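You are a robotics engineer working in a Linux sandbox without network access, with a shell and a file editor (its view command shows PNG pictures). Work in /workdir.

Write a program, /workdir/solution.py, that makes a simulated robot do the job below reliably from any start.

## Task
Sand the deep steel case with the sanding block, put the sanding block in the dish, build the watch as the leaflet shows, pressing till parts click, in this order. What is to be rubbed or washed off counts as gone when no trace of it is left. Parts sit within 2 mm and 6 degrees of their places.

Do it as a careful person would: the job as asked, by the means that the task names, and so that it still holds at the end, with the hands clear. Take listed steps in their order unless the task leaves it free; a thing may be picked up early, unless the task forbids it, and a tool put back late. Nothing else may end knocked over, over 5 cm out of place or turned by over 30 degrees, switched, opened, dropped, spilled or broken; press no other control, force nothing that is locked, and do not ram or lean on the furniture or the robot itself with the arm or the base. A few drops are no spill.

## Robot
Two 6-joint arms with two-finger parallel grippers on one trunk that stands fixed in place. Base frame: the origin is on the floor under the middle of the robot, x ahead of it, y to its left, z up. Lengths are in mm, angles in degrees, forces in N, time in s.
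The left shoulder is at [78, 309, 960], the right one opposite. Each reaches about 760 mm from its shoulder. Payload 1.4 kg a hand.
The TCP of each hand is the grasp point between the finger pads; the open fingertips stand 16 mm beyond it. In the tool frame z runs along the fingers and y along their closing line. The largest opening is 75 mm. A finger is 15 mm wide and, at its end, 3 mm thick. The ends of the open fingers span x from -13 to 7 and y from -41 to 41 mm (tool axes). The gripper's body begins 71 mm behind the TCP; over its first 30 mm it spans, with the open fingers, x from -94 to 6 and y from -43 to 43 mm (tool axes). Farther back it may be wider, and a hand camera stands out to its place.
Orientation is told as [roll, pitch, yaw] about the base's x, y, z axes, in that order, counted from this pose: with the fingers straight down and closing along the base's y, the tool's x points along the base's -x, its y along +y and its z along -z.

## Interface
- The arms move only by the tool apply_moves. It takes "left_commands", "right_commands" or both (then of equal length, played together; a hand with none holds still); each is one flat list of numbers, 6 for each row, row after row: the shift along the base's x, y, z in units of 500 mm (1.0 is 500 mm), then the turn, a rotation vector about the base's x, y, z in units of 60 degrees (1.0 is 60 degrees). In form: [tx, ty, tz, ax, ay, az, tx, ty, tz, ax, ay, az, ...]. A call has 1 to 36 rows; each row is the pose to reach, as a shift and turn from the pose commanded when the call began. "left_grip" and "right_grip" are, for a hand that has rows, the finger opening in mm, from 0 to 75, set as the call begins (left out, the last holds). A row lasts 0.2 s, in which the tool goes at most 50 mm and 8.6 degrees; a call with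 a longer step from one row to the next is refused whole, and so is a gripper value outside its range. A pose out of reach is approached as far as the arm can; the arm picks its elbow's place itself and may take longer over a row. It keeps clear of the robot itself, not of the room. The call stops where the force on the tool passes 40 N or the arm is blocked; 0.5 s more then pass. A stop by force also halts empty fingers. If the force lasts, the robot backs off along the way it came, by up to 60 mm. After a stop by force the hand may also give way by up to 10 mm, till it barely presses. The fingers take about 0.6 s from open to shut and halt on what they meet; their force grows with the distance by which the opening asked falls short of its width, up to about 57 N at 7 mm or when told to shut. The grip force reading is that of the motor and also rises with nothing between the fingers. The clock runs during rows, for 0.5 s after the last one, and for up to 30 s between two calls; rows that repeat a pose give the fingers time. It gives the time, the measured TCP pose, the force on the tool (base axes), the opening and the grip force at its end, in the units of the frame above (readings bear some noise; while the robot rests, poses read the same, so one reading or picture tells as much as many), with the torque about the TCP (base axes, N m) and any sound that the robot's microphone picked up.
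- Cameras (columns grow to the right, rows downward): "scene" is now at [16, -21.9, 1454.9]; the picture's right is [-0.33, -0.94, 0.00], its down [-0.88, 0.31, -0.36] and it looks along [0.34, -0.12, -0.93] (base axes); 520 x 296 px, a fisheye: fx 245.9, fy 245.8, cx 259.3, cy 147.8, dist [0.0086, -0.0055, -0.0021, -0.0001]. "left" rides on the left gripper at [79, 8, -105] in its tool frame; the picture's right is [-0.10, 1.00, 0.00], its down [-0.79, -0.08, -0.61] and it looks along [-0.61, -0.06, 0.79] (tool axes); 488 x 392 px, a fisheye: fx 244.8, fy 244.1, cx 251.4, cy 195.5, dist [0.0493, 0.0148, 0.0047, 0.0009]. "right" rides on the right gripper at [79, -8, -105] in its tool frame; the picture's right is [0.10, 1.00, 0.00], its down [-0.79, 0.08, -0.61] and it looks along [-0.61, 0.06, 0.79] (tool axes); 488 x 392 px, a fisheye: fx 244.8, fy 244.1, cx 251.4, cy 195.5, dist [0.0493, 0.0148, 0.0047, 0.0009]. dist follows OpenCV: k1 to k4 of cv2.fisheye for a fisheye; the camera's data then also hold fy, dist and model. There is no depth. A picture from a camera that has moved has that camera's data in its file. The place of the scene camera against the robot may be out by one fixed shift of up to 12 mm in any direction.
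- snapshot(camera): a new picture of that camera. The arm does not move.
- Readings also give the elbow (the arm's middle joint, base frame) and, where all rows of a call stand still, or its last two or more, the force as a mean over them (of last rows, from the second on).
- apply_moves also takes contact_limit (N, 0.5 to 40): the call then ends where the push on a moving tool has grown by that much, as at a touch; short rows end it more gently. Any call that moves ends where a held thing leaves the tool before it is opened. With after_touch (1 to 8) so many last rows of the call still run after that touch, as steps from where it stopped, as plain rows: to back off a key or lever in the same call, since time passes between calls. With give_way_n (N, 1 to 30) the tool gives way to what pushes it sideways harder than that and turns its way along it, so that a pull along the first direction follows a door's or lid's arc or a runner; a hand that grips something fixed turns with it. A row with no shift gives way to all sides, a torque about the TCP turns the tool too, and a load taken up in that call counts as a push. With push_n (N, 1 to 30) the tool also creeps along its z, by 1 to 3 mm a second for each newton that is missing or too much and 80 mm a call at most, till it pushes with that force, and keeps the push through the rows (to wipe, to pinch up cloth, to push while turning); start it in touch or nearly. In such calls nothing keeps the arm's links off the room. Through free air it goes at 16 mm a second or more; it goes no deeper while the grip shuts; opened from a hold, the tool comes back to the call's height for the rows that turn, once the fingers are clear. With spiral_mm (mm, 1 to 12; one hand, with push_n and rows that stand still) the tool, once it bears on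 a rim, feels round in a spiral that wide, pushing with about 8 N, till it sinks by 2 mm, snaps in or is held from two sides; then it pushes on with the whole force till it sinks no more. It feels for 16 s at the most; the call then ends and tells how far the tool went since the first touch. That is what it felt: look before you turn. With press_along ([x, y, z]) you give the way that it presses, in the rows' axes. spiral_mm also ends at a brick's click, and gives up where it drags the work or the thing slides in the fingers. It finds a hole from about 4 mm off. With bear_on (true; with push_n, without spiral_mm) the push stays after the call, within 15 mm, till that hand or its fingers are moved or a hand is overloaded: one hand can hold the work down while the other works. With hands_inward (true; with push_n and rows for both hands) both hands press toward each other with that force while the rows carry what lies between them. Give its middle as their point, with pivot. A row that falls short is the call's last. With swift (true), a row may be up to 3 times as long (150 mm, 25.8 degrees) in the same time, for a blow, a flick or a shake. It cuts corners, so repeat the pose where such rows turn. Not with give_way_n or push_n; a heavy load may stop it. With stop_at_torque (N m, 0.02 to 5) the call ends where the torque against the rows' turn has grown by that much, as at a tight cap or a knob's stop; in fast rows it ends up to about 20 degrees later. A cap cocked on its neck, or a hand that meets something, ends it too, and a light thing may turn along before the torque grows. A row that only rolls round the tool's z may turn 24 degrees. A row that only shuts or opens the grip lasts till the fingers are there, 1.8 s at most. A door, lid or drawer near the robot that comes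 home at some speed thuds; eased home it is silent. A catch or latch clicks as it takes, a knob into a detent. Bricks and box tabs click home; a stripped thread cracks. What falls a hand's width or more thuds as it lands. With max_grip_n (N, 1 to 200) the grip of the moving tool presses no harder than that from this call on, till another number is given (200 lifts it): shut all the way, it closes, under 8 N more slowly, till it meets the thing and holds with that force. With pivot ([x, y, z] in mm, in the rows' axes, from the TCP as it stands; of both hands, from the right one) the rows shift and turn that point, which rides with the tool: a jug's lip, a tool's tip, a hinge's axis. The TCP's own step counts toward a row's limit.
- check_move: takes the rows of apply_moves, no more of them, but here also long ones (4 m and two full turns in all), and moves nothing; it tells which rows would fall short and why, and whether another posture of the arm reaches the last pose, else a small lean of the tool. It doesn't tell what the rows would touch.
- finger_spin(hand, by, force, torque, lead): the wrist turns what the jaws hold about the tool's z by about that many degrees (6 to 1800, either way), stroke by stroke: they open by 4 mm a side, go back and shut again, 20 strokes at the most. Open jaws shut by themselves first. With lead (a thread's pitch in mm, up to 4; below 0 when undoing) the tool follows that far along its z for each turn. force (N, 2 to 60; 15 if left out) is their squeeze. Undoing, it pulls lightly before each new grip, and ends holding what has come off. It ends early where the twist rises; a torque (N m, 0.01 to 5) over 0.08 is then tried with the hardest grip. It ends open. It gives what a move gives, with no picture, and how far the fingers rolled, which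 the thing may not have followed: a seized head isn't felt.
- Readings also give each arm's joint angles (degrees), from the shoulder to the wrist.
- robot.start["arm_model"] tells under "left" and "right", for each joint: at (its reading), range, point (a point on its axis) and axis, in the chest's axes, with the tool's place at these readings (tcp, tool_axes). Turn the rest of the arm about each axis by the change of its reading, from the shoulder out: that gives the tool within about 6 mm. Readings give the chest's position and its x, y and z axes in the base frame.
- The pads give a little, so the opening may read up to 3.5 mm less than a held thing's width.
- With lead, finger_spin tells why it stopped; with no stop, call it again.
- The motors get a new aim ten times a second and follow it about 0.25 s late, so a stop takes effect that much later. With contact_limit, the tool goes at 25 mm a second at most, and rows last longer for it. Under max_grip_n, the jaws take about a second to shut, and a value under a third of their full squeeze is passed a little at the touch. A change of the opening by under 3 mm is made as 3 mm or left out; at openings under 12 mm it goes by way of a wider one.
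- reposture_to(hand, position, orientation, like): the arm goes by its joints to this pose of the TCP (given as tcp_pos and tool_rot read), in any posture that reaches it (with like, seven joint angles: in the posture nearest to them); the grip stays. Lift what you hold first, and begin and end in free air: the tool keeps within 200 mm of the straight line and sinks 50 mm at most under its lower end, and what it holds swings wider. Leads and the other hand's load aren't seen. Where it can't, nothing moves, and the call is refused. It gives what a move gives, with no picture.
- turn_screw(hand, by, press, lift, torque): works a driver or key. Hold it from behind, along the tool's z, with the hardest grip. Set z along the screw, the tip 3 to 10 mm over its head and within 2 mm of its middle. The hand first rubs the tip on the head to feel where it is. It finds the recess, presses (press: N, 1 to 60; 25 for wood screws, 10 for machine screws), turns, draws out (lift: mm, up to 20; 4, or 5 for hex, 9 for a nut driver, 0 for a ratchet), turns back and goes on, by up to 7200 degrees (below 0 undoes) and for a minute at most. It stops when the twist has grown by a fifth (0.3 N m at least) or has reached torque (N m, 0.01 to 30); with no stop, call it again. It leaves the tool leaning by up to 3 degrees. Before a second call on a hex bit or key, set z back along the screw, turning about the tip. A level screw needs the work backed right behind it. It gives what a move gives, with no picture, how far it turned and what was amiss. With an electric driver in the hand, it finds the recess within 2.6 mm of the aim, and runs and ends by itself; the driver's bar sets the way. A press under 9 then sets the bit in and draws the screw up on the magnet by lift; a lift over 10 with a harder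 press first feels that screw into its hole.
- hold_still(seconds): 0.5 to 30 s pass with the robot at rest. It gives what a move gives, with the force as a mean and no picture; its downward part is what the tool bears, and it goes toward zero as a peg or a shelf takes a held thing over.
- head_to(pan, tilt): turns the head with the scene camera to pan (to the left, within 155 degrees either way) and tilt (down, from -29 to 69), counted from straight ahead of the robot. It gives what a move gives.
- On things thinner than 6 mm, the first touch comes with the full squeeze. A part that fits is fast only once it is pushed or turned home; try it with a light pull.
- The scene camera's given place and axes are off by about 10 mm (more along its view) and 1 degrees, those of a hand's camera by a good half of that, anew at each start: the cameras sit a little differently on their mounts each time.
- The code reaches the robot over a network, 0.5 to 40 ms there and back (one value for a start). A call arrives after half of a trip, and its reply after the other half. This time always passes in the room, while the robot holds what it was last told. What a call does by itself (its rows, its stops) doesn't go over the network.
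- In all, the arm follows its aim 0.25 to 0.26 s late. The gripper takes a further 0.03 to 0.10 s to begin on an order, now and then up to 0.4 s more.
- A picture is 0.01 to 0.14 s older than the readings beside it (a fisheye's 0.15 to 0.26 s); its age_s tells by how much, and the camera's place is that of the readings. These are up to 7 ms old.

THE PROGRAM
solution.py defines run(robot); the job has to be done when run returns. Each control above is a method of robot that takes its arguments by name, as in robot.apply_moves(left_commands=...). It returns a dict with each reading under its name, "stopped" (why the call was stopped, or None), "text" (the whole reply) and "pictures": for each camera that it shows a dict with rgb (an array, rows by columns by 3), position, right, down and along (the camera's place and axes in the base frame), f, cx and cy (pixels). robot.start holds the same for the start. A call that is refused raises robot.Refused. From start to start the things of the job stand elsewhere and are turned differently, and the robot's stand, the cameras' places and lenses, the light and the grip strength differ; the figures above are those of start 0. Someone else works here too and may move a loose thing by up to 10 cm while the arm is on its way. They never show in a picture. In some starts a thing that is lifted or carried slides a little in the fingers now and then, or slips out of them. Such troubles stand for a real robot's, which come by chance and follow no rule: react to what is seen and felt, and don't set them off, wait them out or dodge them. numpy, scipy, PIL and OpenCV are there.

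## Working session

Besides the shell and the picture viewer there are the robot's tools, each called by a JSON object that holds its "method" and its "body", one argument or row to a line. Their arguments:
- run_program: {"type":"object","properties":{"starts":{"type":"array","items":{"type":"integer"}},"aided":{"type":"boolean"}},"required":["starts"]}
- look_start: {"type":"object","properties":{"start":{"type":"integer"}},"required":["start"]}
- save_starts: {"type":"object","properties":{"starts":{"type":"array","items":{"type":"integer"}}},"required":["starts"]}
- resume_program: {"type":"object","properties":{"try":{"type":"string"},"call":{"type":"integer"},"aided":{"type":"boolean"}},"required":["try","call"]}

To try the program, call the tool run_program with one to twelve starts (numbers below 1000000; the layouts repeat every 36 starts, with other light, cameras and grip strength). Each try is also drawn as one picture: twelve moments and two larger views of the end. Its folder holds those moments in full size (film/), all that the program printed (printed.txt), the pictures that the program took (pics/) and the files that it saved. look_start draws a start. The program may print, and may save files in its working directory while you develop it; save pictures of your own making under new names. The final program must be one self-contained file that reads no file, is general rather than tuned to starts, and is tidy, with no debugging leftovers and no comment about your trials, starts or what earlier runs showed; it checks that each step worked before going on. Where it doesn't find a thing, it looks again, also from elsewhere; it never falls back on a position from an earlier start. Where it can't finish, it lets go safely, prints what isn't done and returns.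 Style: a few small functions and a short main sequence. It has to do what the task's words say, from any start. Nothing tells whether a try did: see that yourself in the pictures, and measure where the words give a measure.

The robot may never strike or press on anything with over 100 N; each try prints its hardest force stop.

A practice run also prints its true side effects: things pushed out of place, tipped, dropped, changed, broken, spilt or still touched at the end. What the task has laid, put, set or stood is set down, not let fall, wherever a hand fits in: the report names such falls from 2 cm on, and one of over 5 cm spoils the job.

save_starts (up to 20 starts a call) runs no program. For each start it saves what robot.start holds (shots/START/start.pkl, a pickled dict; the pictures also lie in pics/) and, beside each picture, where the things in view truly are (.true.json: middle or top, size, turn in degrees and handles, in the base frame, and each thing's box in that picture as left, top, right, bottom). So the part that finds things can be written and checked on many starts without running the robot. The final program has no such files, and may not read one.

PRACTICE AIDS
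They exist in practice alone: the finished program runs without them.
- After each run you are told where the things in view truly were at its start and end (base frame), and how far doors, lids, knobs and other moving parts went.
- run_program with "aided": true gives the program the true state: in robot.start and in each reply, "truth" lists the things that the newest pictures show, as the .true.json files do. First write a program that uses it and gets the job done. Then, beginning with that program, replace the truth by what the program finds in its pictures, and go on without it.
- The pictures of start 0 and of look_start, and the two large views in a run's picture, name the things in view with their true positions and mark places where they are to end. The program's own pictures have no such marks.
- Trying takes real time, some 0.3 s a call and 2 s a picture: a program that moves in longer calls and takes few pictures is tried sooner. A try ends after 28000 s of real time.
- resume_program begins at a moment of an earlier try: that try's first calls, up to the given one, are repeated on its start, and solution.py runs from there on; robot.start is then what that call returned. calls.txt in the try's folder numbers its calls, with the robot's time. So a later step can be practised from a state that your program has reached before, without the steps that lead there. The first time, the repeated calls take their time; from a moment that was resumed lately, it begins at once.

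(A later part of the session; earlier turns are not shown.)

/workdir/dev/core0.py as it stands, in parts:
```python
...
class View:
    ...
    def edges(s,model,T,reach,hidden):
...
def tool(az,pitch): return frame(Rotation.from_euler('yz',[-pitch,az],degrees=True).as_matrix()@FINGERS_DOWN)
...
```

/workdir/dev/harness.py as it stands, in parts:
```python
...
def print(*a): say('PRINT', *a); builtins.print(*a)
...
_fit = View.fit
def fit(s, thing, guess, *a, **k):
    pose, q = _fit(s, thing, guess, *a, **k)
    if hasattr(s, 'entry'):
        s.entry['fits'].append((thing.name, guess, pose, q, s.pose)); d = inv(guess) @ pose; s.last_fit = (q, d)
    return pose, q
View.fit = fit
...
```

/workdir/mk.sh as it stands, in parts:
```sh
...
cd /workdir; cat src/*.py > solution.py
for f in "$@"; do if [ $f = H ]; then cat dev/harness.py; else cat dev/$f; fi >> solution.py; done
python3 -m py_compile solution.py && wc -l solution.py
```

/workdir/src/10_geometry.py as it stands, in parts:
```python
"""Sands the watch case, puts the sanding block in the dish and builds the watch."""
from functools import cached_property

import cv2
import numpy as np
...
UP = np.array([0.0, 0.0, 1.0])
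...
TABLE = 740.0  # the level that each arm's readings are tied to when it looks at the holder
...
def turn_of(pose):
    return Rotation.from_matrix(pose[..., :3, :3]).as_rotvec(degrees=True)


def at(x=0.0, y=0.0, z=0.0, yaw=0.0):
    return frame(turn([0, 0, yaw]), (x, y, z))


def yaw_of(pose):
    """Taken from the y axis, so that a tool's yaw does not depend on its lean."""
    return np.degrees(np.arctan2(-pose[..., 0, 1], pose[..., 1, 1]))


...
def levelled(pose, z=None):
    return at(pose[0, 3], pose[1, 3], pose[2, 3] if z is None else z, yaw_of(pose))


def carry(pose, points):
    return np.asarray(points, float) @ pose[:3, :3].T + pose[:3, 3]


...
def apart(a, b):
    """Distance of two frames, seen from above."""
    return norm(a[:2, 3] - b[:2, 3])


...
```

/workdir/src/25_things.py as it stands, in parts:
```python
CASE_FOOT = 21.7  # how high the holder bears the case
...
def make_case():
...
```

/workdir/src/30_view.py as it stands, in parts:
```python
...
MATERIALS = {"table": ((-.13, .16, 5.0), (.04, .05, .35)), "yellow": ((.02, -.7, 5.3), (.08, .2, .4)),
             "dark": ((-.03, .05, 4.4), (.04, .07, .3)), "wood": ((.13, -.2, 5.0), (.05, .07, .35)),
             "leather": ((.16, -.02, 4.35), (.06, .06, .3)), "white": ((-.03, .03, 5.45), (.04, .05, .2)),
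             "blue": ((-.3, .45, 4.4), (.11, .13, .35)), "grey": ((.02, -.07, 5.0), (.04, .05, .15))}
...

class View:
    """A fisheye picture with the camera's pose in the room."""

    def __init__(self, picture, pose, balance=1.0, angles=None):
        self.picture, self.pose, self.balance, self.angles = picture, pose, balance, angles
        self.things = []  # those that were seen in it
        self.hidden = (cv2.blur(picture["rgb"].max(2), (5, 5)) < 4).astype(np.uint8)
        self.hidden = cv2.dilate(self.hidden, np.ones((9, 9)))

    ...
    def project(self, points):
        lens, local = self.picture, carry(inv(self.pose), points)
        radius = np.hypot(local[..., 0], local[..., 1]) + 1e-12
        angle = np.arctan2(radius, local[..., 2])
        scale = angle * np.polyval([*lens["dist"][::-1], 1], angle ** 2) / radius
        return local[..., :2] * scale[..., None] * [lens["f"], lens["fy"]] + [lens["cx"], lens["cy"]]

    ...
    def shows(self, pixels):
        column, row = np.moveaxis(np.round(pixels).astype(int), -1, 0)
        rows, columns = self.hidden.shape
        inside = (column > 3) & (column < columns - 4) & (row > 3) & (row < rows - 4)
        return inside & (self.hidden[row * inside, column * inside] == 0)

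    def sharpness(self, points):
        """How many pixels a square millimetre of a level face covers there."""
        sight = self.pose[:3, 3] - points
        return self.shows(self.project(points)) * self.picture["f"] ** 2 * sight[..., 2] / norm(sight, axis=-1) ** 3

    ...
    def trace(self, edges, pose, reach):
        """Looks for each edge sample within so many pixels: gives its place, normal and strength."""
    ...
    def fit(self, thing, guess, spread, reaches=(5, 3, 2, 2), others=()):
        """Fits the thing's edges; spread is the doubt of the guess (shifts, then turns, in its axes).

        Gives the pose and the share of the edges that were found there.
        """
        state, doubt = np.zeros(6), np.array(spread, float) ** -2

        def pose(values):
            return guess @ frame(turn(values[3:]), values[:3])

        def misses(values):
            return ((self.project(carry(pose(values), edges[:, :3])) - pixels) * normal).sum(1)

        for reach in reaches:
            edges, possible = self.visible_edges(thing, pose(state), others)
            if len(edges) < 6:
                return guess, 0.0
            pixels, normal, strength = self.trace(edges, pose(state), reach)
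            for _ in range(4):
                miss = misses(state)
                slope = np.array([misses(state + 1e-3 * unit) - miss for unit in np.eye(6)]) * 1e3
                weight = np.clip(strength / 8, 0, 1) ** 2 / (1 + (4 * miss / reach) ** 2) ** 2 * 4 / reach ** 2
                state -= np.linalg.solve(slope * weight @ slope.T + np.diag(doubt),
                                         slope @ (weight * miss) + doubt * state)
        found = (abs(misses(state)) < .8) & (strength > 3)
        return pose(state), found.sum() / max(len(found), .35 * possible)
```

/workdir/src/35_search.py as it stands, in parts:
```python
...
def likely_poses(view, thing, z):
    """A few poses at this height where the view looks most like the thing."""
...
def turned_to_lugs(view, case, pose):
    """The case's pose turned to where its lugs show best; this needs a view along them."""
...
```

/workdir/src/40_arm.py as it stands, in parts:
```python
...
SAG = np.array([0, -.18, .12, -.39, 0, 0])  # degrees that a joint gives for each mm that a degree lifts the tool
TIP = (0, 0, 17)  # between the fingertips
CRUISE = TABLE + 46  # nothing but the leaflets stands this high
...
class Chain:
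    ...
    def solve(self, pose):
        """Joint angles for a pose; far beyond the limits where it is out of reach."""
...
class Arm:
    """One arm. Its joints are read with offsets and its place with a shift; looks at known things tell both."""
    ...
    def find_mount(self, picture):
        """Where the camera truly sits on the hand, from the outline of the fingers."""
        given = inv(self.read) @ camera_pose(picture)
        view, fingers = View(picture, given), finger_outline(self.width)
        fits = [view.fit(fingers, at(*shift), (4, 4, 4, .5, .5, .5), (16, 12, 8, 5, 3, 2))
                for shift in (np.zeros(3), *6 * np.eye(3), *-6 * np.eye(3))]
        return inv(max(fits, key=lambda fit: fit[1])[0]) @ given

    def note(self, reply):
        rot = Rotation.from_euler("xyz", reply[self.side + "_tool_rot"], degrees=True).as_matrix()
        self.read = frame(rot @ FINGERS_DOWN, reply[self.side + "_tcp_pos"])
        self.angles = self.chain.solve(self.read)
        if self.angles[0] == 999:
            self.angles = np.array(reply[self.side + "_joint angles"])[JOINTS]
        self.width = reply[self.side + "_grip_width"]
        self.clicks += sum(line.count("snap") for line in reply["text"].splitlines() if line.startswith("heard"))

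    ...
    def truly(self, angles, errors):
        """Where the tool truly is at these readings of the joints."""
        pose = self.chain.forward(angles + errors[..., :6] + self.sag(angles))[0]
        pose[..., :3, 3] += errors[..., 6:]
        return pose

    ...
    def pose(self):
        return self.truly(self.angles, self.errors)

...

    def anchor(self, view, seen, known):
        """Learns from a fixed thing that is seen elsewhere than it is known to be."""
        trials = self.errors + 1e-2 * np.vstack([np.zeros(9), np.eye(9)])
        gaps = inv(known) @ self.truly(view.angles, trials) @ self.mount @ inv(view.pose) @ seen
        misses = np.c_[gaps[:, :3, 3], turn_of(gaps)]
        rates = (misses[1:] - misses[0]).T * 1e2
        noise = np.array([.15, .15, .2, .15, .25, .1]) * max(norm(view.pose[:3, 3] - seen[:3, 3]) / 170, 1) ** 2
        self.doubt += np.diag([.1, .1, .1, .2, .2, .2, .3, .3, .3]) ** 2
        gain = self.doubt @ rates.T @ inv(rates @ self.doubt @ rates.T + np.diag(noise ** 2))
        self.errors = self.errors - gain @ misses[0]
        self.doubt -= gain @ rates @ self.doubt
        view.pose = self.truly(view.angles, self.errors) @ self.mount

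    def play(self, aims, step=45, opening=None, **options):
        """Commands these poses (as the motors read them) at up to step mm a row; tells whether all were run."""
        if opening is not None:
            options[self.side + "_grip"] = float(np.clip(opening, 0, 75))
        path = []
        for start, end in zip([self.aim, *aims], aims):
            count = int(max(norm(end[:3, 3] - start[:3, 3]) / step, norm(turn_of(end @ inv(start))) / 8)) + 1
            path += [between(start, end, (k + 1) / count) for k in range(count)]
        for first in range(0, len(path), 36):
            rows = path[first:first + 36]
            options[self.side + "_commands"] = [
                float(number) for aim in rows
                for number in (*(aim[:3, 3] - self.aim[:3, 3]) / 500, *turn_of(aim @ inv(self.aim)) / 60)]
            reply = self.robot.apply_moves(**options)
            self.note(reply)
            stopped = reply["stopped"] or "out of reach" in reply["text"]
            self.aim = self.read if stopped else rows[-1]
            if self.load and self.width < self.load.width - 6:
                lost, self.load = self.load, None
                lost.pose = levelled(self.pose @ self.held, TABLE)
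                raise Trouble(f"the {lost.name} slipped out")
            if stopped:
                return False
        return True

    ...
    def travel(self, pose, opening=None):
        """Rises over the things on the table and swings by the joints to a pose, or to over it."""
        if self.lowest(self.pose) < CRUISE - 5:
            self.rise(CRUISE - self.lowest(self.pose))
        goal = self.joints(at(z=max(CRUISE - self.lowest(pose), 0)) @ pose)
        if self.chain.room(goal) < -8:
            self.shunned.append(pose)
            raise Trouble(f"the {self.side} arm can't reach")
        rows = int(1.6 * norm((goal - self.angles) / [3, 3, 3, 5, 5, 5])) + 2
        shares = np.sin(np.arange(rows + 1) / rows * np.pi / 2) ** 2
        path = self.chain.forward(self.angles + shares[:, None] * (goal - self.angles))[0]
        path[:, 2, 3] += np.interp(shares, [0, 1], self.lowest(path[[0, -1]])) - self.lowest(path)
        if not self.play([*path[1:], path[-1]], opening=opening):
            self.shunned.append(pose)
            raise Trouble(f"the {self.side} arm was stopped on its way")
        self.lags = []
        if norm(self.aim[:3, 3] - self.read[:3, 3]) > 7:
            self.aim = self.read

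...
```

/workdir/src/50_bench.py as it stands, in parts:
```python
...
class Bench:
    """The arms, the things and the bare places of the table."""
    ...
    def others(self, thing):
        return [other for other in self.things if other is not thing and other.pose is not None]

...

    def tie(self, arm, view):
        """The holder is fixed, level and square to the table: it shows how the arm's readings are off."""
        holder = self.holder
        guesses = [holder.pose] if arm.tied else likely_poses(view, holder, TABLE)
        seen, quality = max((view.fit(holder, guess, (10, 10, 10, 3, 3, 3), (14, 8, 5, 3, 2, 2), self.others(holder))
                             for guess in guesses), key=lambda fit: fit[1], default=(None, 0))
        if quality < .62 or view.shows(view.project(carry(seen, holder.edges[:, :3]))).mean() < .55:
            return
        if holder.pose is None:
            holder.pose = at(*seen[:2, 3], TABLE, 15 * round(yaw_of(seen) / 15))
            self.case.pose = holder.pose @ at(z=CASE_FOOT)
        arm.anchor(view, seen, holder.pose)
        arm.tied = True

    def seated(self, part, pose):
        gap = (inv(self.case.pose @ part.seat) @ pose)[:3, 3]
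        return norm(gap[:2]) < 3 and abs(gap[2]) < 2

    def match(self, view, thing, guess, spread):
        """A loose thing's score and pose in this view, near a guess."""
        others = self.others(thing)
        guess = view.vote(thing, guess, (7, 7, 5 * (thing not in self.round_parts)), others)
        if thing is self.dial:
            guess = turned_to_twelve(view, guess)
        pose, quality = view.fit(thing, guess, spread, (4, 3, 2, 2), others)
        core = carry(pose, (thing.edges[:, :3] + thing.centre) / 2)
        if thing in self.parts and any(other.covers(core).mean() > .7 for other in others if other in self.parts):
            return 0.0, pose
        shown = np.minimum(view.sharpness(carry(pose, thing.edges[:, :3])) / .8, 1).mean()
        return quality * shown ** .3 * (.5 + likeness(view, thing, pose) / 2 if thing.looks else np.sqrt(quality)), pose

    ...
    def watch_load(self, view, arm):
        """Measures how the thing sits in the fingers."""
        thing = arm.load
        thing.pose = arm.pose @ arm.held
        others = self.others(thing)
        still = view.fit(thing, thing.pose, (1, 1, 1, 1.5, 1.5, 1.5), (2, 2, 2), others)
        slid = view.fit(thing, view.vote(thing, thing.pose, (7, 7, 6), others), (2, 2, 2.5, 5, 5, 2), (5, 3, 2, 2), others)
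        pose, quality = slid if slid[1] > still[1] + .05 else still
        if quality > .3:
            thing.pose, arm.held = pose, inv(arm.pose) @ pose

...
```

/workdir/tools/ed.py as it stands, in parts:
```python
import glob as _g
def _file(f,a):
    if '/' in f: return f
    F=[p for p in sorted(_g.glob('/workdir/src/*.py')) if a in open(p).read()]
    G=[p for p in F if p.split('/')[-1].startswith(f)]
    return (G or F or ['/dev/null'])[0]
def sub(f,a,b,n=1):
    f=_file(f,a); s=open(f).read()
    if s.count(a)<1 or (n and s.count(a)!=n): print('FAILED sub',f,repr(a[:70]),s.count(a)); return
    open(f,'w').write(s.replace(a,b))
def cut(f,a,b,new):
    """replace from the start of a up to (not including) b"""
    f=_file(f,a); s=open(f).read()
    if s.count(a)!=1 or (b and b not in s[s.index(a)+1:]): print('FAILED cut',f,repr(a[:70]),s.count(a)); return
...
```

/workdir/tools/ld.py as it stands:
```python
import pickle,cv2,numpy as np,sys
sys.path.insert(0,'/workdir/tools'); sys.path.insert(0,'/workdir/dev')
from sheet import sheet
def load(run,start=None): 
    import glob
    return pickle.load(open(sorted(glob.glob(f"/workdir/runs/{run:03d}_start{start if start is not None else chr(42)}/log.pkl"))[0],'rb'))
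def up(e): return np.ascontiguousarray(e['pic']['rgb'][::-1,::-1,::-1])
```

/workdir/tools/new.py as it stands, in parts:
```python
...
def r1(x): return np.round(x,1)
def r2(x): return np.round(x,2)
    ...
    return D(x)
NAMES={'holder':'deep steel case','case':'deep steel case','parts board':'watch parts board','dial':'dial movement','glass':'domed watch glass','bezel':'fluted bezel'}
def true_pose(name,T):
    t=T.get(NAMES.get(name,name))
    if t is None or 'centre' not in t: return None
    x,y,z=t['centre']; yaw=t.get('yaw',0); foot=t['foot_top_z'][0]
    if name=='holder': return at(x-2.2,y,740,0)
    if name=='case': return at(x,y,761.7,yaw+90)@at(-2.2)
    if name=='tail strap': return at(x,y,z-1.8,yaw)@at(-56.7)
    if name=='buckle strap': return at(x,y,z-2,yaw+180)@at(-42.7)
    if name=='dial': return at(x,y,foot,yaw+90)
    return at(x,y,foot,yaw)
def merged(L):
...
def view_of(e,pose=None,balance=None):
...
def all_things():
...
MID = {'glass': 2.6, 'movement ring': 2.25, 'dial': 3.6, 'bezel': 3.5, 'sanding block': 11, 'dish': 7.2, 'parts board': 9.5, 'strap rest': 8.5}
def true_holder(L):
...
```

View /workdir/v/a.png

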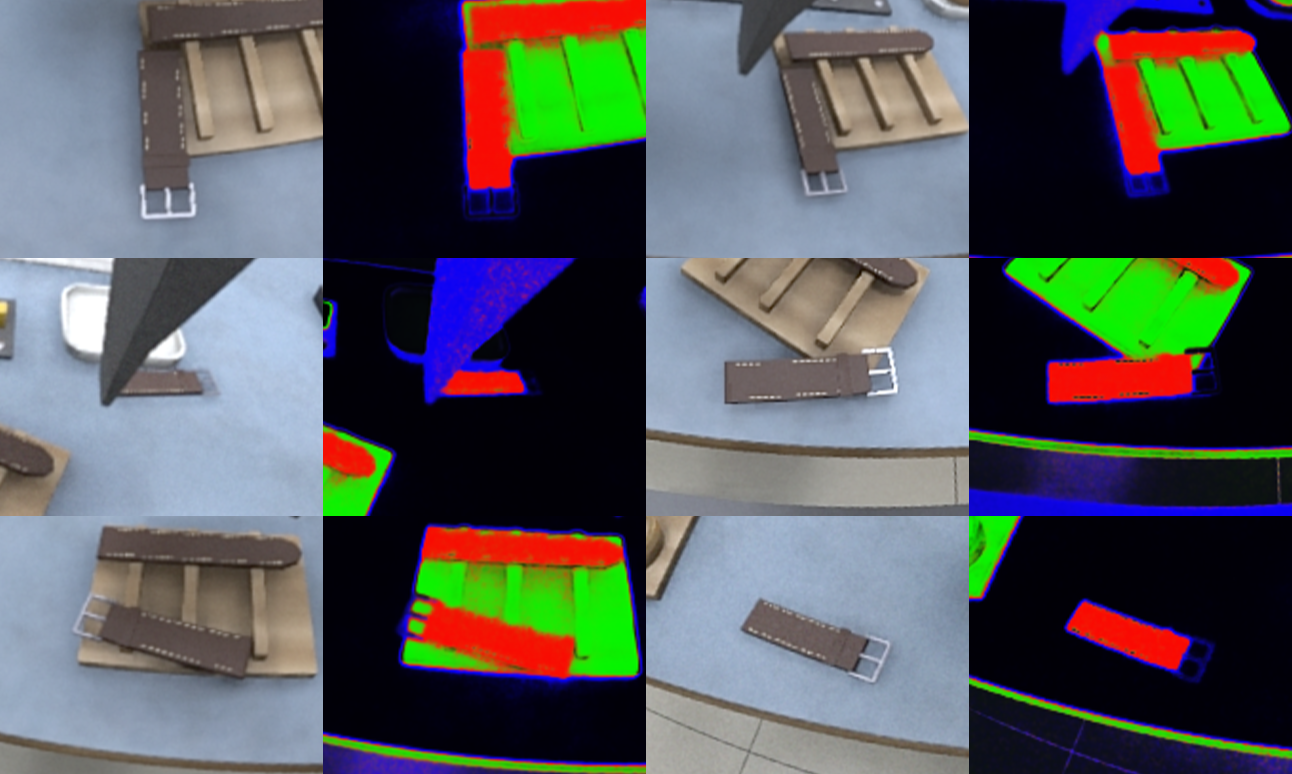

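```bash
cd /workdir && cat > /tmp/a.py <<'E'
exec(open('/workdir/tools/new.py').read())
P={'leather':[],'wood':[],'shadow':[]}
jobs=[(32,s) for s in (1,2,6,9,10)]+[(int(d.split('/')[1][:3]),int(d.split('start')[1].split('/')[0])) for d in glob.glob('runs/02[01]_*/log.pkl')+glob.glob('runs/019_*/log.pkl')]
for run,st in jobs:
    L=load(run,st); H0=true_holder(L); T=merged(L[:8]); a=[];s=[];w=[]
    for e in L[:9]:
        H=e['things']['holder']
        if H is None or 'balance' not in e or 'tail strap' not in T: continue
        v=view_of(e); t=at(*(H[:3,3]-H0))@true_pose('tail strap',T)
        def col(pts):
            X=carry(t,pts); px=v.project(X); ok=v.sharpness(X)>.5; c=np.log(cv2.GaussianBlur(v.rgb,(0,0),.6)[tuple(np.round(px[ok][:,::-1]).astype(int).T)]+8); return np.c_[c[:,0]-c[:,1],c[:,2]-c[:,1],c[:,1]]
        a+=list(col([(x,y,3.8) for x in range(15,95,4) for y in (-3,0,3)]))
        side=np.sign((inv(t)@at(*(H[:3,3]-H0))@true_pose('strap rest',T))[1,3])
        s+=list(col([(x,side*y,-8.5) for x in (38,42,72,76) for y in (13,15,17)])); w+=list(col([(x,side*y,-8.5) for x in (38,42,72,76) for y in (45,50)]))
    if a: print(run,st,*[f'{r2(np.median(x,0))}{r2(np.std(x,0))}' for x in (a,s)],r2(np.median(w,0)))
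E
python3 /tmp/a.py
```

```text
32 1 [ 0.17 -0.04  4.34][0.03 0.03 0.24] [ 0.16 -0.22  4.56][0.01 0.03 0.35] [ 0.19 -0.05  4.08]
32 2 [ 0.16 -0.03  4.3 ][0.03 0.02 0.12] [ 0.16 -0.2   4.7 ][0.01 0.03 0.09] [ 0.14 -0.2   4.87]
32 6 [ 0.17 -0.03  4.33][0.02 0.02 0.16] [ 0.16 -0.21  4.8 ][0.02 0.04 0.28] [ 0.14 -0.18  4.85]
32 9 [ 0.17 -0.02  4.38][0.02 0.03 0.21] [ 0.15 -0.19  4.67][0.02 0.05 0.27] [ 0.14 -0.18  4.97]
32 10 [ 0.16 -0.02  4.32][0.02 0.01 0.09] [ 0.15 -0.18  4.68][0.02 0.03 0.16] [ 0.13 -0.17  5.13]
20 9 [ 0.18 -0.02  4.36][0.03 0.02 0.22] [ 0.17 -0.19  4.46][0.03 0.06 0.33] [ 0.14 -0.18  4.97]
20 15 [ 0.17 -0.04  4.36][0.02 0.02 0.13] [ 0.16 -0.21  4.61][0.01 0.02 0.13] [ 0.11 -0.18  5.07]
21 15 [ 0.16 -0.04  4.36][0.02 0.02 0.13] [ 0.16 -0.21  4.61][0.01 0.02 0.14] [ 0.11 -0.18  5.06]
20 12 [ 0.17 -0.05  4.36][0.03 0.04 0.28] [ 0.16 -0.19  4.37][0.02 0.07 0.3 ] [ 0.14 -0.15  4.57]
21 24 [ 0.17 -0.04  4.36][0.02 0.03 0.26] [ 0.15 -0.2   4.57][0.01 0.02 0.3 ] [ 0.11 -0.17  5.21]
21 12 [ 0.17 -0.05  4.36][0.03 0.04 0.32] [ 0.16 -0.19  4.38][0.02 0.06 0.31] [ 0.14 -0.15  4.72]
20 24 [ 0.17 -0.04  4.37][0.02 0.03 0.26] [ 0.16 -0.19  4.57][0.01 0.02 0.3 ] [ 0.12 -0.17  5.22]
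19 9 [ 0.18 -0.02  4.35][0.02 0.02 0.25] [ 0.16 -0.19  4.53][0.02 0.05 0.31] [ 0.15 -0.18  4.79]
19 24 [ 0.17 -0.04  4.36][0.02 0.03 0.26] [ 0.16 -0.2   4.6 ][0.02 0.02 0.27] [ 0.13 -0.16  5.22]
19 12 [ 0.16 -0.04  4.37][0.02 0.03 0.17] [ 0.16 -0.21  4.37][0.01 0.06 0.28] [ 0.13 -0.15  4.84]
```

```bash
cd /workdir && cat > /tmp/e.py <<'E'
exec(open('tools/ed.py').read())
sub('30','"wood": ((.13, -.2, 5.0), (.05, .07, .35))','"wood": ((.14, -.19, 4.85), (.045, .055, .6))')
sub('30','"leather": ((.16, -.02, 4.35), (.06, .06, .3))','"leather": ((.165, -.03, 4.3), (.05, .045, .35))')
sub('30','''                state -= np.linalg.solve(slope * weight @ slope.T + np.diag(doubt),
                                         slope @ (weight * miss) + doubt * state)''','''                self.certainty = slope * weight @ slope.T + np.diag(doubt)
                state -= np.linalg.solve(self.certainty, slope @ (weight * miss) + doubt * state)''')
E
python3 /tmp/e.py; cat > /tmp/a.py <<'E'
exec(open('/workdir/tools/new.py').read())
B=all_things(); R=[]
for st in (1,2,6,9,10):
    L=load(32,st); H0=true_holder(L)
    for i,e in enumerate(L[:75]):
        H=e['things']['holder']; F=[f for f in e['fits'] if f[0]=='holder']
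        if H is None or not F: continue
        f=max(F,key=lambda f:f[3])
        if f[3]<.6: continue
        v=view_of(e,f[4]); oth=[]
        for n,p in e['things'].items():
            if p is not None and n!='holder': B[n].pose=p; oth.append(B[n])
        p,q=v.fit(B['holder'],f[2],(10,10,10,3,3,3),(2,),oth); C=inv(v.certainty)
        cam=H@inv(p)@v.pose; tool=cam@inv(e['mount']); r=carry(inv(H),tool[:3,3]); J=np.c_[np.eye(3),-np.radians(np.cross(np.eye(3),r))]
        sd=np.sqrt(np.linalg.eigvalsh(J@C@J.T)[-1]); sh=v.shows(v.project(carry(p,B['holder'].edges[:,:3]))).mean()
        # error of this camera pose, judged by the trays
        v.pose=cam; E=[]
        for n in ('parts board','strap rest','dish'):
            t=true_pose(n,e['truth'])
            if t is None: continue
            t=at(*(H[:3,3]-H0))@t
            if norm(t[:3,3]-tool[:3,3])>170: continue
            g,qq=v.fit(B[n],t,(10,10,10,3,3,3),(14,8,5,3,2),[o for o in oth if o.name!=n])
            if qq>.8: E.append(norm((g-t)[:3,3]))
        R.append((sd,sh,norm(r[:2]),norm(cam[:3,3]-H[:3,3]),q,min(E,default=np.nan)))
R=np.array(R); R=R[np.argsort(R[:,0])]
for c in np.array_split(R,12): print('sd',r2(c[[0,-1],0]),'shown',r2(np.median(c[:,1])),'dist',r1(np.median(c[:,2:4],0)),'q',r2(np.median(c[:,4])),'err',r1(np.sort(c[~np.isnan(c[:,5]),5]))[::2])
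E
OMP_NUM_THREADS=1 python3 /tmp/a.py
```

```text
sd [0.23 0.29] shown 0.95 dist [  2.  166.7] q 0.91 err [1.  1.1 1.3 1.5 1.5]
sd [0.29 0.31] shown 0.96 dist [  1.7 176.6] q 0.92 err [0.4 0.5 0.9 1.3]
sd [0.31 0.34] shown 0.97 dist [  2.5 178.2] q 0.92 err [0.5 0.9 1.1]
sd [0.34 0.38] shown 0.92 dist [  1.7 180.7] q 0.9 err [0.5 1.6]
sd [0.39 0.45] shown 0.81 dist [  2.6 172.4] q 0.9 err [0.8 0.9 5.3]
sd [0.46 0.57] shown 0.8 dist [ 25.2 196.2] q 0.88 err [4.6 4.8 5. ]
sd [0.58 1.12] shown 0.84 dist [ 36.1 205.8] q 0.81 err [0.8 1.1 5.1 7.2]
sd [1.13 1.47] shown 0.82 dist [111.3 275.6] q 0.9 err [0.2 1.6 2.2 2.3 2.7 3.9 5. ]
sd [1.54 2.37] shown 0.78 dist [172.6 315.1] q 0.9 err [1.2 1.5 2.  2.6 2.8 3.5 4.5 7.6 9.4]
sd [2.44 3.13] shown 0.64 dist [178.6 296.7] q 0.9 err [ 1.1  2.1  4.   5.4  5.7  6.3  6.7  9.2 10.3]
sd [3.17 4.67] shown 0.67 dist [205.1 310.5] q 0.9 err [ 2.9  4.3  4.4  5.7  7.8  8.3  8.8  9.1  9.2 11.2 14.1]
sd [4.71 6.49] shown 0.56 dist [224.2 365.4] q 0.87 err [ 1.4  4.3  4.4  5.5  6.2  7.9 12.4 14.  16.4 18.8]
```

```bash
cd /workdir && f(){ sed 's/holder 0/h/; s/ shift / /; s/ next \[[^]]*\]//'; }; W=170 ./lg 32 0 'land right dish' 14 1 'arrive' | f; grep 'detect dish' runs/032_start0/log.txt | head -1; echo; grep -h 'load q' runs/032_start*/log.txt | sed 's/.*load q \([0-9.]*\) d \[\([^]]*\)\]\[\([^]]*\)\].*E\[\(.*\)\]/\1 | \2 | \3 | \4/' | awk '{if (($3*$3+$4*$4+$5*$5)>2.5) print}' | head -30; W=170 ./lg 32 0 'STEP 7' 40 1 'zzz' | tail -n 12 | f
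```

```text
 138.4 > land right dish (0 0 4 y-120 t0.0) 3.50 @43
 149.1 detect dish NO #11 0.42 q 0.62 (5.8 -227.3 0.7 y89.1 t0.4) T[10 -225 0..14 y-90 t0] E[-4.5 -2.3 0.9 -0.9d]
 149.1 look #11 right (9.3 -224.3 50.3 y-30.1 t14.8) h.75 [0 0 0.1] | load q 0.88 d [0.2 -0.1 -0.2][-0.2 0.1 -0] at (6.1 -222.4 40.9 y-29.8 t0.4) T[4 -217 45
 149.1 > search dish @47
 157.8 look #12 right (-42.4 -225 128.4 y0.1 t19.7) h.84 [-1.7 -0.4 4.1] | load q 0.88 d [0.1 0 -0.2][-0.1 0 0.1] at (-45 -224.9 118.6 y0.5 t4.6) T[-44 -221 
 157.8 detect parts board any NO #12 0.00 q 0.00 (-60.4 187.1 -5.6 y75.5 t1.7) 
 157.8 detect strap rest any ok #12 0.74 q 1.00 (-129.9 -185.1 1.8 y69.2 t0.2) T[-128 -179 0..17 y-111 t0] E[-2 -6.1 2.3 0.2d]
 157.8 detect dish any ok #12 0.74 q 1.00 (8.2 -229.9 0.5 y90.1 t0.6) T[10 -225 0..14 y-90 t0] E[-2.1 -4.8 0.7 0.1d]
 157.8 detect dish any ok #12 0.74 q 1.00 (8.1 -229.9 0.5 y90.1 t0.7) T[10 -225 0..14 y-90 t0] E[-2.2 -4.8 0.7 0.1d]
 157.8 ! land Trouble('the dish had moved')
 157.8 ! put_block_away Trouble('the dish had moved')
 157.8 PRINT trying again: the dish had moved
 157.8 > put_block_away @51
 157.8 route sanding block right tool (-47.8 -225.2 143.5 y0.1 t19.7) lean 15 goal 11 cpu 0.0
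  89.0     detect dish any ok #4 0.68 q 1.00 next [0.38] (8.6 -224.5 0.9 y90.0 t0.2) T[10 -225 0..14 y-90 t0] E[-1.6 0.5 1.1 -0.0d]

0.92 | -0.5 -0.4 -2 | -0.9 -0.8 0.3 | 5.2 -5.2 -4.3 -0.4d
0.57 | -6.6 1.7 -0.2 | -1 0.3 -0 | -5.4 1.8 -1.8
0.61 | -5.6 0.8 0.1 | -1.2 0 -0 | -11.5 2.9 -1.4
0.48 | -6.1 0.7 -0.2 | -0.9 -0 -0 | -17.7 2.8 -1.0
0.40 | -4.1 -0.3 0.3 | -1.4 -0.1 -0.5 | -21.8 3.1 -0.4
0.62 | -4.5 0.1 -0.3 | -0.4 0.1 -1 | 14.9 21.1 1.1
0.69 | -6.3 -2.2 -0.7 | -1.4 0.5 0.5 | 15.7 27.7 1.3
0.54 | -0.8 1.9 -0.1 | 2.3 0.8 -0 | 1.0 1.4 -1.9tail: invalid number of lines: ‘+’
```

```bash
cd /workdir && cat dev/yaws.py; python3 dev/yaws.py 32 1 6 9 10 | cut -c1-1500
```

```text
exec(open('/workdir/tools/new.py').read())
for st in sys.argv[2:]:
    L=load(int(sys.argv[1]),int(st)); H=true_holder(L); last=None; print('start',st)
    for i,e in enumerate(L):
        T=e['truth']; c=T.get('deep steel case'); d=T.get('dial movement')
        if not c or not d or 'centre' not in d or 'centre' not in c: continue
        if norm(np.subtract(d['centre'],c['centre'])[:2])>10: continue
        s=f"case {np.subtract(c['centre'],H)[:2].round(1)} {c['yaw']} dial {d['yaw']} z{d['foot_top_z'][0]-740}"
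        if s!=last: print('  ',i,e['tag'][-30:],e['load'],s)
        last=s
start 1
   33 drop_in/lay_on_case/land dial case [2.2 0. ] -90.0 dial -90.0 z45.0
   34 rop_in/lay_on_case/land/settle dial case [2.2 0. ] -90.0 dial -90.0 z32.0
   36 drop_in/lay_on_case None case [2.2 0. ] -90.0 dial -89.0 z24.0
   41 _cover/lay_on_case/land/settle glass case [3.2 0. ] -90.0 dial -89.0 z25.0
   46 fit_cover/click_in/press None case [3.2 0. ] -90.0 dial -89.0 z24.0
   52 _cover/lay_on_case/land/settle bezel case [ 2.2 -1. ] -89.0 dial -89.0 z24.0
   53 _cover/lay_on_case/land/settle bezel case [ 2.2 -1. ] -90.0 dial -89.0 z24.0
   59 er/click_in/press/press/settle None case [2.2 0. ] -88.0 dial -86.0 z24.0
   64 fit_strap/straighten/look_at None case [3.2 0. ] -91.0 dial -89.0 z24.0
   74 fit_strap/click_in/press None case [3.2 0. ] -91.0 dial -90.0 z24.0
   84 fit_strap/click_in/press None case [3.2 0. ] -92.0 dial -90.0 z24.0
start 6
   26 drop_in/lay_on_case/land dial case [2.2 0. ] -90.0 dial -91.0 z46.0
   27 rop_in/lay_on_case/land/settle dial case [2.2 0. ] -90.0 dial -91.0 z32.0
   28 rop_in/lay_on_case/land/settle dial case [2.2 0. ] -90.0 dial -90.0 z33.0
   29 drop_in/lay_on_case None case [2.2 0. ] -90.0 dial -90.0 z24.0
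   34 _cover/lay_on_case/land/settle glass case [2.2 0. ] -90.0 dial -91.0 z25.0
   35 _cover/lay_on_case/land/settle glass case [3.2 1. ] -89.0 dial -86.0 z24.0
   42 t_cover/lay_on_case/fetch/take glass case [-1.8  2. ] -89.0 dial -85.0 z38.0
   43 fit_cover/lay_on_case/land glass case [-0.8 -1. ] -119.0 dial -115.0 z34.0
   44 _cover/lay_on_case/land/settle glass case [ 1.2 -1. ] -119.0 dial -115.0 z25.0
   45 _cover/lay_on_case/land/settle glass case [ 2.2 -1. ] -119.0 dial -115.0 z24.0
   46 _cover/lay_on_case/land/settle glass case [ 1.2 -1. ] -119.0 dial -115.0 z25.0
   47 fit_cover/lay_on_case None case [ 2.2 -1. ] -119.0 dial -115.0 z24.0
   52 t_cover/lay_on_case/fetch/take glass case [-0.8  1. ] -119.0 dial -115.0 z37.0
   53 fit_cover/lay_on_case/land glass case [1.2 0. ] -89.0 dial -85.0 z34.0
   54 _cover/lay_on_case/land/settle glass case [3.2 0. ] -89.0 dial -85.0 z24.0
   55 _cover/lay_on_case/land/settle glass case [ 2.2 -1. ] -89.0 dial -85.0 z26.0
   56 fit_cover/lay_on_case None case [ 2.2 -1. ] -89.0 dial -85.0 z24.0
   60 fit_cover/click_in/press None case [2.2 0. ] -89.0 dial -85.0 z24.0
   65 _cover/lay_on_case/land/settle bezel case [ 2.2 -1. ] -89.0 dial -85.0 z24.0
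start 9
   30 drop_in/lay_on_case/land dial case [2.2 0. ] -90.0 dial -90.0 z45.0
   31 rop_in/lay_on_case/land/settle dial case [2.2 0. ] -90.0 dial -89.0 z32.0
   33 drop_in/lay_on_case None case [2.2 0. ] -90.0 dial -89.0 z24.0
   39 _cover/lay_on_case/land/settle glass case [2.2 1. ] -91.0 dial -89.0 z25.0
   40 _cover/lay_on_case/land/settle glass case [2.2 1. ] -90.0 dial -89.0 z24.0
   50 _cover/lay_on_case/land/settle bezel case [2.2 0. ] -91.0 dial -94.0 z24.0
start 10
   29 drop_in/lay_on_case/land dial case [2.2 1. ] -92.0 dial -89.0 z46.0
   30 rop_in/lay_on_case/land/settle dial case [2.2 1. ] -92.0 dial -89.0 z33.0
   32 drop_in/lay_on_case None case [2.2 1. ] -92.0 dial -89.0 z24.0
   37 _cover/lay_on_case/land/settle glass case [3.2 0. ] -86.0 dial -80.0 z25.0
   38 _cover/lay_on_case/land/settle glass case [3.2 0. ] -88.0 dial -89.0 z25.0
   39 fit_cover/lay_on_case None case [3.2 0. ] -88.0 dial -89.0 z24.0
   45 t_cover/lay_on_case/fetch/take glass case [1.2 0. ] -88.0 dial -89.0 z24.0
   47 _cover/lay_on_case/land/settle glass case [2.2 1. ] -86.0 dial -87.0 z25.0
   48 fit_cover/lay_on_case None case [2.2 0. ] -86.0 dial -87.0 z24.0
   57 _cover/lay_on_case/land/settle bezel case [ 2.2 -1. ] -89.0 dial -90.0 z24.0
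   58 _cover/lay_on_case/land/settle bezel case [2.2 0. ] -89.0 dial -89.0 z24.0
   66 fit_strap/straighten/look_at None case [2.2 1. ] -92.0 dial -91.0 z24.0
```

```bash
cd /workdir && cat > /tmp/e.py <<'E'
exec(open('tools/ed.py').read())
sub('30','''                self.certainty = slope * weight @ slope.T + np.diag(doubt)
                state -= np.linalg.solve(self.certainty,''','''                certainty = slope * weight @ slope.T + np.diag(doubt)
                state -= np.linalg.solve(certainty,''')
sub('30','''        Gives the pose and the share of the edges that were found there.
''','')
sub('30','''in its axes).

        """''','''in its axes)."""''')
sub('30','return guess, 0.0','return Fit(0.0, guess, np.diag(doubt))')
sub('30','return pose(state), found.sum() / max(len(found), .35 * possible)','return Fit(found.sum() / max(len(found), .35 * possible), pose(state), certainty)')
sub('30','''class View:''','''class Fit(NamedTuple):
    quality: float  # the share of the thing's edges that show at this pose
    pose: np.ndarray
    certainty: np.ndarray = None  # the inverse of the pose's covariance


def best_of(fits):
    return max(fits, key=lambda fit: fit.quality, default=Fit(0.0, None))


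class View:''')
sub('10','from functools import cached_property\n','from functools import cached_property\nfrom typing import NamedTuple\n')
cut('40','        fits = [view.fit(fingers','    def note(','''        return inv(best_of(view.fit(fingers, at(*shift), (4, 4, 4, .5, .5, .5), (16, 12, 8, 5, 3, 2))
                           for shift in (np.zeros(3), *6 * np.eye(3), *-6 * np.eye(3))).pose) @ given

''')
cut('40','    def anchor(','    def play(','''    def anchor(self, view, seen, known):
        """Learns from the fit of a fixed thing that is seen elsewhere than it is known to be."""
        trials = self.errors + 1e-2 * np.vstack([np.zeros(9), np.eye(9)])
        gaps = inv(known) @ self.truly(view.angles, trials) @ self.mount @ inv(view.pose) @ seen.pose
        misses = np.c_[gaps[:, :3, 3], turn_of(gaps)]
        rates, noise = (misses[1:] - misses[0]).T * 1e2, inv(seen.certainty)
        noise *= 4 + 150 * np.trace(noise[3:, 3:])
        self.doubt += np.diag([.1, .1, .1, .2, .2, .2, .3, .3, .3]) ** 2
        gain = self.doubt @ rates.T @ inv(rates @ self.doubt @ rates.T + noise)
        self.errors = self.errors - gain @ misses[0]
        self.doubt -= gain @ rates @ self.doubt
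        view.pose = self.truly(view.angles, self.errors) @ self.mount

''')
cut('50','    def tie(','    def seated(','''    def tie(self, arm, view):
        """The holder is fixed, level and square to the table: it shows how the arm's readings are off."""
        def fit(guess):
            return view.fit(holder, guess, (10, 10, 10, 3, 3, 3), (14, 8, 5, 3, 2, 2), self.others(holder))

        holder = self.holder
        seen = best_of(map(fit, [holder.pose] if arm.tied else likely_poses(view, holder, TABLE)))
        if .5 < seen.quality < .86:  # its long edges may fit though it lies farther along
            seen = best_of([seen, *(fit(seen.pose @ at(y=along)) for along in (-12, 12))])
        if seen.quality < .62 or view.shows(view.project(carry(seen.pose, holder.edges[:, :3]))).mean() < .55:
            return
        if holder.pose is None:
            holder.pose = at(*seen.pose[:2, 3], TABLE, 15 * round(yaw_of(seen.pose) / 15))
            self.case.pose = holder.pose @ at(z=CASE_FOOT)
        arm.anchor(view, seen, holder.pose)
        arm.tied = True

''')
sub('50','pose, quality = view.fit(thing, guess, spread, (4, 3, 2, 2), others)','quality, pose, _ = view.fit(thing, guess, spread, (4, 3, 2, 2), others)')
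sub('50','pose, quality = slid if slid[1] > still[1] + .05 else still','quality, pose, _ = slid if slid.quality > still.quality + .05 else still')
sub('50','shown = np.minimum(view.sharpness(carry(pose, thing.edges[:, :3])) / .8, 1).mean()','shown = np.clip(view.sharpness(carry(pose, thing.edges[:, :3])) / .8, 0, 1).mean()')
s=open('dev/harness.py').read()
s=s.replace("    pose, q = _fit(s, thing, guess, *a, **k)\n","    r = _fit(s, thing, guess, *a, **k); q, pose, _ = r\n").replace("s.last_fit = (q, d)\n    return pose, q","s.last_fit = (q, d)\n    return r")
open('dev/harness.py','w').write(s)
E
python3 /tmp/e.py
cat > dev/tie1.py <<'E'
# replays the anchoring offline; error of the camera judged by the trays
exec(open('/workdir/tools/new.py').read())
def one(a):
    run,st=a; L=load(run,st); H0=true_holder(L); H=L[-1]['things']['holder']; S=pickle.load(open(f'/workdir/runs/{run:03d}_start{st}/states.pkl','rb'))[0]
    f=Arm.find_mount; Arm.find_mount=lambda a,p:None; b=Bench(type('R',(),{'start':{**_START0,**S['start']}})); Arm.find_mount=f; B={t.name:t for t in b.things}; R=[]
    for i,e in enumerate(L[:70]):
        arm=b.arms[e['side']=='right']; arm.mount=e['mount']; arm.angles=e['angles']; v=view_of(e,arm.pose@arm.mount)
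        for n,p in e['things'].items():
            if n not in('holder','case') and p is not None: B[n].pose=at(*(b.holder.pose[:3,3]-H[:3,3]))@p
        b.tie(arm,v)
        if b.holder.pose is None: continue
        E=[]
        for V,HH in ((view_of(e),H),(v,b.holder.pose)):
            out=[]
            for n in ('parts board','strap rest','dish'):
                t=true_pose(n,e['truth'])
                if t is None: continue
                t=at(*(HH[:3,3]-H0))@t
                if norm((t-V.pose@inv(e['mount']))[:3,3])>170: continue
                F=V.fit(B[n],t,(10,10,10,3,3,3),(14,8,5,3,2),b.others(B[n]))
                if F.quality>.8: out.append(norm((F.pose-t)[:3,3]))
            E.append(min(out,default=np.nan))
        R.append((apart(arm.pose,b.holder.pose),*E,norm((inv(H)@e['pose']-inv(b.holder.pose)@v.pose)[:3,3])))
    R=np.array(R); far=R[:,0]>80
    return f'{st} far old/new median {r1(np.nanmedian(R[far,1:3],0))} max {r1(np.nanmax(R[far,1:3],0))} near change {r1(np.percentile(R[~far,3],[50,90,100]))}'
from multiprocessing import Pool
for s in Pool(2).imap(one,[(32,s) for s in (1,2,6,9,10)]): print(s)
E
OMP_NUM_THREADS=1 python3 dev/tie1.py
```

```text
1 far old/new median [2.8 2.2] max [6.3 4.1] near change [1.2 2.6 3.7]
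2 far old/new median [2.8 2.3] max [15.2 13.1] near change [1.3 2.6 9.1]
6 far old/new median [2.1 1.6] max [12.7  2.3] near change [ 1.3  6.6 12.4]
9 far old/new median [5.6 1.9] max [11.2  5.9] near change [1.6 4.4 7.7]
10 far old/new median [4.7 2.7] max [13.3 13.1] near change [0.7 2.8 4.2]
```

```bash
cd /workdir && sed -i "s/norm((inv(H)@e\['pose'\]-inv(b.holder.pose)@v.pose)\[:3,3\])))/norm(((inv(H)@e['pose']-inv(b.holder.pose)@v.pose)@inv(e['mount'])@at(z=17))[:3,3]),i))/; s/far=R\[:,0\]>80/far=R[:,0]>60; print([(int(r[4]),int(r[0]),float(r1(r[2])),float(r1(r[3]))) for r in R if r[2]>6 or (r[0]<60 and r[3]>2)])/" dev/tie1.py; OMP_NUM_THREADS=1 python3 dev/tie1.py
```

```text
1 far old/new median [2.8 2.2] max [6.3 4.1] near change [0.6 1.4 2.3]
2 far old/new median [2.8 2.3] max [15.2 13.1] near change [0.8 2.1 3. ]
6 far old/new median [2.1 1.6] max [12.7  2.3] near change [ 0.6  8.9 12.7]
9 far old/new median [5.6 1.9] max [11.2  5.9] near change [0.6 2.  4. ]
10 far old/new median [4.7 2.7] max [13.3 13.1] near change [0.3 0.9 2. ]
```

```bash
cd /workdir && cat > /tmp/e.py <<'E'
exec(open('tools/ed.py').read())
sub('40','self.doubt += np.diag([.1, .1, .1, .2, .2, .2, .3, .3, .3]) ** 2','self.doubt += DRIFT')
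sub('40','''TIP = (0, 0, 17)''','''DRIFT = np.diag([.1, .1, .1, .2, .2, .2, .3, .3, .3]) ** 2  # how much an arm's errors may change from look to look
TIP = (0, 0, 17)''')
sub('40','''        rows = int(1.6 * norm(''','''        self.doubt += DRIFT * norm(goal - self.angles) / 20
        rows = int(1.6 * norm(''')
E
python3 /tmp/e.py; cat > dev/cy0.py <<'E'
exec(open('/workdir/tools/new.py').read())
out=[]
for p in sorted(glob.glob('/workdir/runs/0[23]*/log.pkl')):
    run,st=int(p.split('/')[3][:3]),int(p.split('start')[1].split('/')[0])
    try: L=load(run,st); H0=true_holder(L)
    except Exception: continue
    for i,e in enumerate(L):
        H=e.get('things',{}).get('holder'); c=e['truth'].get('deep steel case')
        if H is None or c is None or 'centre' not in c or c['tilt']>1 or c['foot_top_z'][0]>762.5: continue
        cam=carry(inv(H),e['pose'][:3,3]); az=np.degrees(np.arctan2(abs(cam[1]),-cam[0]))
        if az>50 and 150<cam[2]<200 and 60<norm(cam[:2])<150 and ('look_at' in e['tag'] or not e['load']):
            f=[f for f in e['fits'] if f[0]=='holder']
            if not f or max(x[3] for x in f)<.7: continue
            f=max(f,key=lambda x:x[3]); on=[n for n in ('dial movement','fluted bezel','buckle strap','tail strap') if 'centre' in e['truth'].get(n,{}) and norm((e['truth'][n]['centre']-H0)[:2])<(90 if 'strap' in n else 9) and e['truth'][n]['foot_top_z'][0]>758]
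            out.append(dict(e={k:e[k] for k in ('pic','balance','width','mount','things','load','held','tag')}|{'pose':H@inv(f[2])@f[4]},yaw=c['yaw']+90,off=np.subtract(c['centre'],H0)[:2]-(2.2,0),id=(run,st,i),on=on,cam=cam))
pickle.dump(out,open('/workdir/dev/caseviews.pkl','wb')); print(len(out))
case=make_case(); E=[]
for o in out:
    v=view_of(o['e']); H=o['e']['things']['holder']; y=yaw_of(inv(H)@turned_to_lugs(v,case,H@at(z=CASE_FOOT))); E.append((y-o['yaw'],len(o['on']),'watch' if o['e']['tag'].endswith('look_at') else ''))
for n in range(5):
    for k in ('watch',''): print(n,k,[float(r1(e[0])) for e in E if e[1]==n and e[2]==k])
E
OMP_NUM_THREADS=1 python3 dev/cy0.py | cut -c1-400
```

```text
108
0 watch [0.5, -0.0, -0.5, -0.0, 0.5, -0.0, -0.0, -68.5, 0.5, 0.5, -0.0, -0.0, -0.0]
0  [-0.0, 1.0, -0.5, 0.5, -0.0, -0.0, -0.5, 1.5]
1 watch [-97.5]
1  [0.5, 0.5, 0.0, 1.0, 1.0, 0.5, 1.0, 1.5, 0.5, 0.5, 0.5, 0.5, 0.0, 0.5, -1.5, -1.5, -203.5, -220.5, -0.5, 0.5, 0.5, -0.0]
2 watch [1.0, 1.0, 1.0, 1.0, 1.0, 1.5, 0.5, 0.0, 0.0, 0.0, 0.0, 0.0, 1.5, 2.0, 1.5, 1.5, 1.5, 1.5, -1.0, -199.5, -217.5, -198.5, -199.5, -199.0, -199.5, -1.0, -1.0, -1.0, 0.0, -1.0, 0.0, -2.0, 0.5, 0.0, 0.0, 0.0, 0.0, 0.0, 0.0, 0.5, 0.5, 0.5, 0.5, 0.5, 0.5]
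2  [1.0, 0.0, 0.5, 0.0, -0.5, -1.0, -1.5, -198.5, -197.0, -1.5, 0.5]
3 watch [1.0, -2.0, -2.0, -1.5, 1.5]
3  [1.5]
4 watch []
4  [0.0, -2.0]
```

```bash
cd /workdir && cat > dev/cy1.py <<'E'
exec(open('/workdir/tools/new.py').read())
O=[o for o in pickle.load(open('/workdir/dev/caseviews.pkl','rb')) if abs(o['yaw'])<15]; B=all_things(); case=B['case']; R=[]
for o in O:
    if 'fluted bezel' not in o['on']: continue
    v=view_of(o['e']); H=o['e']['things']['holder']; C=H@at(z=CASE_FOOT); Y=lambda C:yaw_of(inv(H)@turned_to_lugs(v,case,C))-o['yaw']
    F=v.fit(B['bezel'],C@B['bezel'].seat,(1,1,.1,.1,.1,.1),(3,2,2)); d=(inv(C)@F.pose)[:2,3]
    R.append((Y(C),Y(C@at(*o['off'])),Y(C@at(*d)),*(d-o['off']),F.quality,np.sign(o['cam'][1]),len(o['on'])))
R=np.array(R); print(len(R),'rms',r2(np.sqrt((R[:,:5]**2).mean(0))))
for s in (1,-1): print(s,'mean',r2(R[R[:,6]==s,:6].mean(0)),'sd',r2(R[R[:,6]==s,:6].std(0)),(R[:,6]==s).sum())
E
OMP_NUM_THREADS=1 python3 dev/cy1.py | cut -c1-400
```

```text
56 rms [1.04 0.91 1.4  0.63 0.98]
1 mean [0.23 0.14 0.62 0.25 0.64 0.57] sd [0.94 0.61 1.07 0.6  0.79 0.19] 47
-1 mean [-0.44 -0.56  0.67 -0.01 -0.41  0.53] sd [1.26 1.69 1.96 0.48 0.64 0.24] 9
```

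```bash
cd /workdir && cat > dev/ld0.py <<'E'
exec(open('/workdir/tools/new.py').read())
B=all_things(); R={}; out=[]
for p in sorted(glob.glob('/workdir/runs/032*/log.pkl')+glob.glob('/workdir/runs/02[01]*/log.pkl')+glob.glob('/workdir/runs/019*/log.pkl')):
    run,st=int(p.split('/')[3][:3]),int(p.split('start')[1].split('/')[0])
    L=load(run,st); H0=true_holder(L)
    for i,e in enumerate(L):
        n=e['load']; H=e['things']['holder']
        if not n or n=='sanding block': continue
        t=e['truth'].get(NAMES.get(n,n)); f=[f for f in e['fits'] if f[0]=='holder']
        if not t or 'centre' not in t or not f or t['tilt']>4: continue
        f=max(f,key=lambda x:x[3])
        if f[3]<.8 or norm((t['centre']-H0)[:2])>(100 if 'strap' in n else 12): continue
        e2={k:e[k] for k in ('pic','balance','width','mount','things','load','held','tag')}|{'pose':H@inv(f[2])@f[4]}
        mid={'tail strap':(56.7,0,1.8),'buckle strap':(42.7,0,2)}.get(n,(0,0,MID.get(n,0))); g=e2['pose']@inv(e['mount'])@e['held']; c=t['centre']-H0+H[:3,3]
        T=(levelled(g) if 'strap' not in n else levelled(true_pose(n,e['truth']))); T=at(*(c-carry(T,mid)))@T
        out.append(dict(e=e2,T=T,name=n,id=(run,st,i),mid=mid))
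pickle.dump(out,open('/workdir/dev/loadviews.pkl','wb'))
E
python3 dev/ld0.py; cat > dev/ld1.py <<'E'
exec(open('/workdir/tools/new.py').read())
B=all_things(); O=pickle.load(open('/workdir/dev/loadviews.pkl','rb')); R={}
for o in O:
    e=o['e']; v=view_of(e); n=o['name']; oth=[]
    for m,p in e['things'].items():
        if p is not None and m!=n: B[m].pose=p; oth.append(B[m])
    F=v.fit(B[n],o['T'],(3,3,3,1.5,1.5,1.5),(2,2,2),oth); d=carry(F.pose,o['mid'])-carry(o['T'],o['mid']); s=o['T'][:3,3]-v.pose[:3,3]; s/=norm(s); h=np.r_[s[:2],0]/norm(s[:2])
    R.setdefault((n,o['T'][2,3]>TABLE+41),[]).append((d@h,d[2],d@np.cross(UP,h),d@s,F.quality))
for k,r in sorted(R.items()): print(k,len(r),'fwd,z,side,sight,q: median',r2(np.median(r,0)),'sd',r2(np.std(r,0)))
E
OMP_NUM_THREADS=1 python3 dev/ld1.py
```

```text
('bezel', np.False_) 20 fwd,z,side,sight,q: median [ 0.58 -0.35  0.28  0.57  0.7 ] sd [0.42 0.44 0.44 0.47 0.05]
('bezel', np.True_) 7 fwd,z,side,sight,q: median [ 0.66 -0.35  0.32  0.6   0.7 ] sd [0.28 0.42 0.38 0.33 0.07]
('buckle strap', np.False_) 2 fwd,z,side,sight,q: median [ 0.11 -0.09  0.11  0.17  0.78] sd [0.34 0.06 0.05 0.28 0.02]
('buckle strap', np.True_) 3 fwd,z,side,sight,q: median [-0.2   0.21 -0.12 -0.01  0.66] sd [0.21 0.42 0.64 0.4  0.05]
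('dial', np.False_) 24 fwd,z,side,sight,q: median [-0.69  0.5  -0.26 -0.78  0.94] sd [0.64 0.54 0.35 0.76 0.04]
('dial', np.True_) 12 fwd,z,side,sight,q: median [-0.98  1.02  0.1  -1.35  0.93] sd [0.62 0.61 0.54 0.76 0.03]
('glass', np.False_) 34 fwd,z,side,sight,q: median [ 0.27 -0.07 -0.08  0.12  0.69] sd [0.59 0.77 0.4  0.88 0.17]
('glass', np.True_) 18 fwd,z,side,sight,q: median [ 0.24  0.28 -0.12 -0.07  0.65] sd [0.37 0.65 0.48 0.69 0.15]
('movement ring', np.False_) 19 fwd,z,side,sight,q: median [-0.34  0.01  0.37 -0.22  0.62] sd [0.63 0.65 0.32 0.84 0.07]
('movement ring', np.True_) 12 fwd,z,side,sight,q: median [ 0.01 -0.41  0.7   0.47  0.52] sd [0.7  0.89 0.55 1.06 0.09]
```

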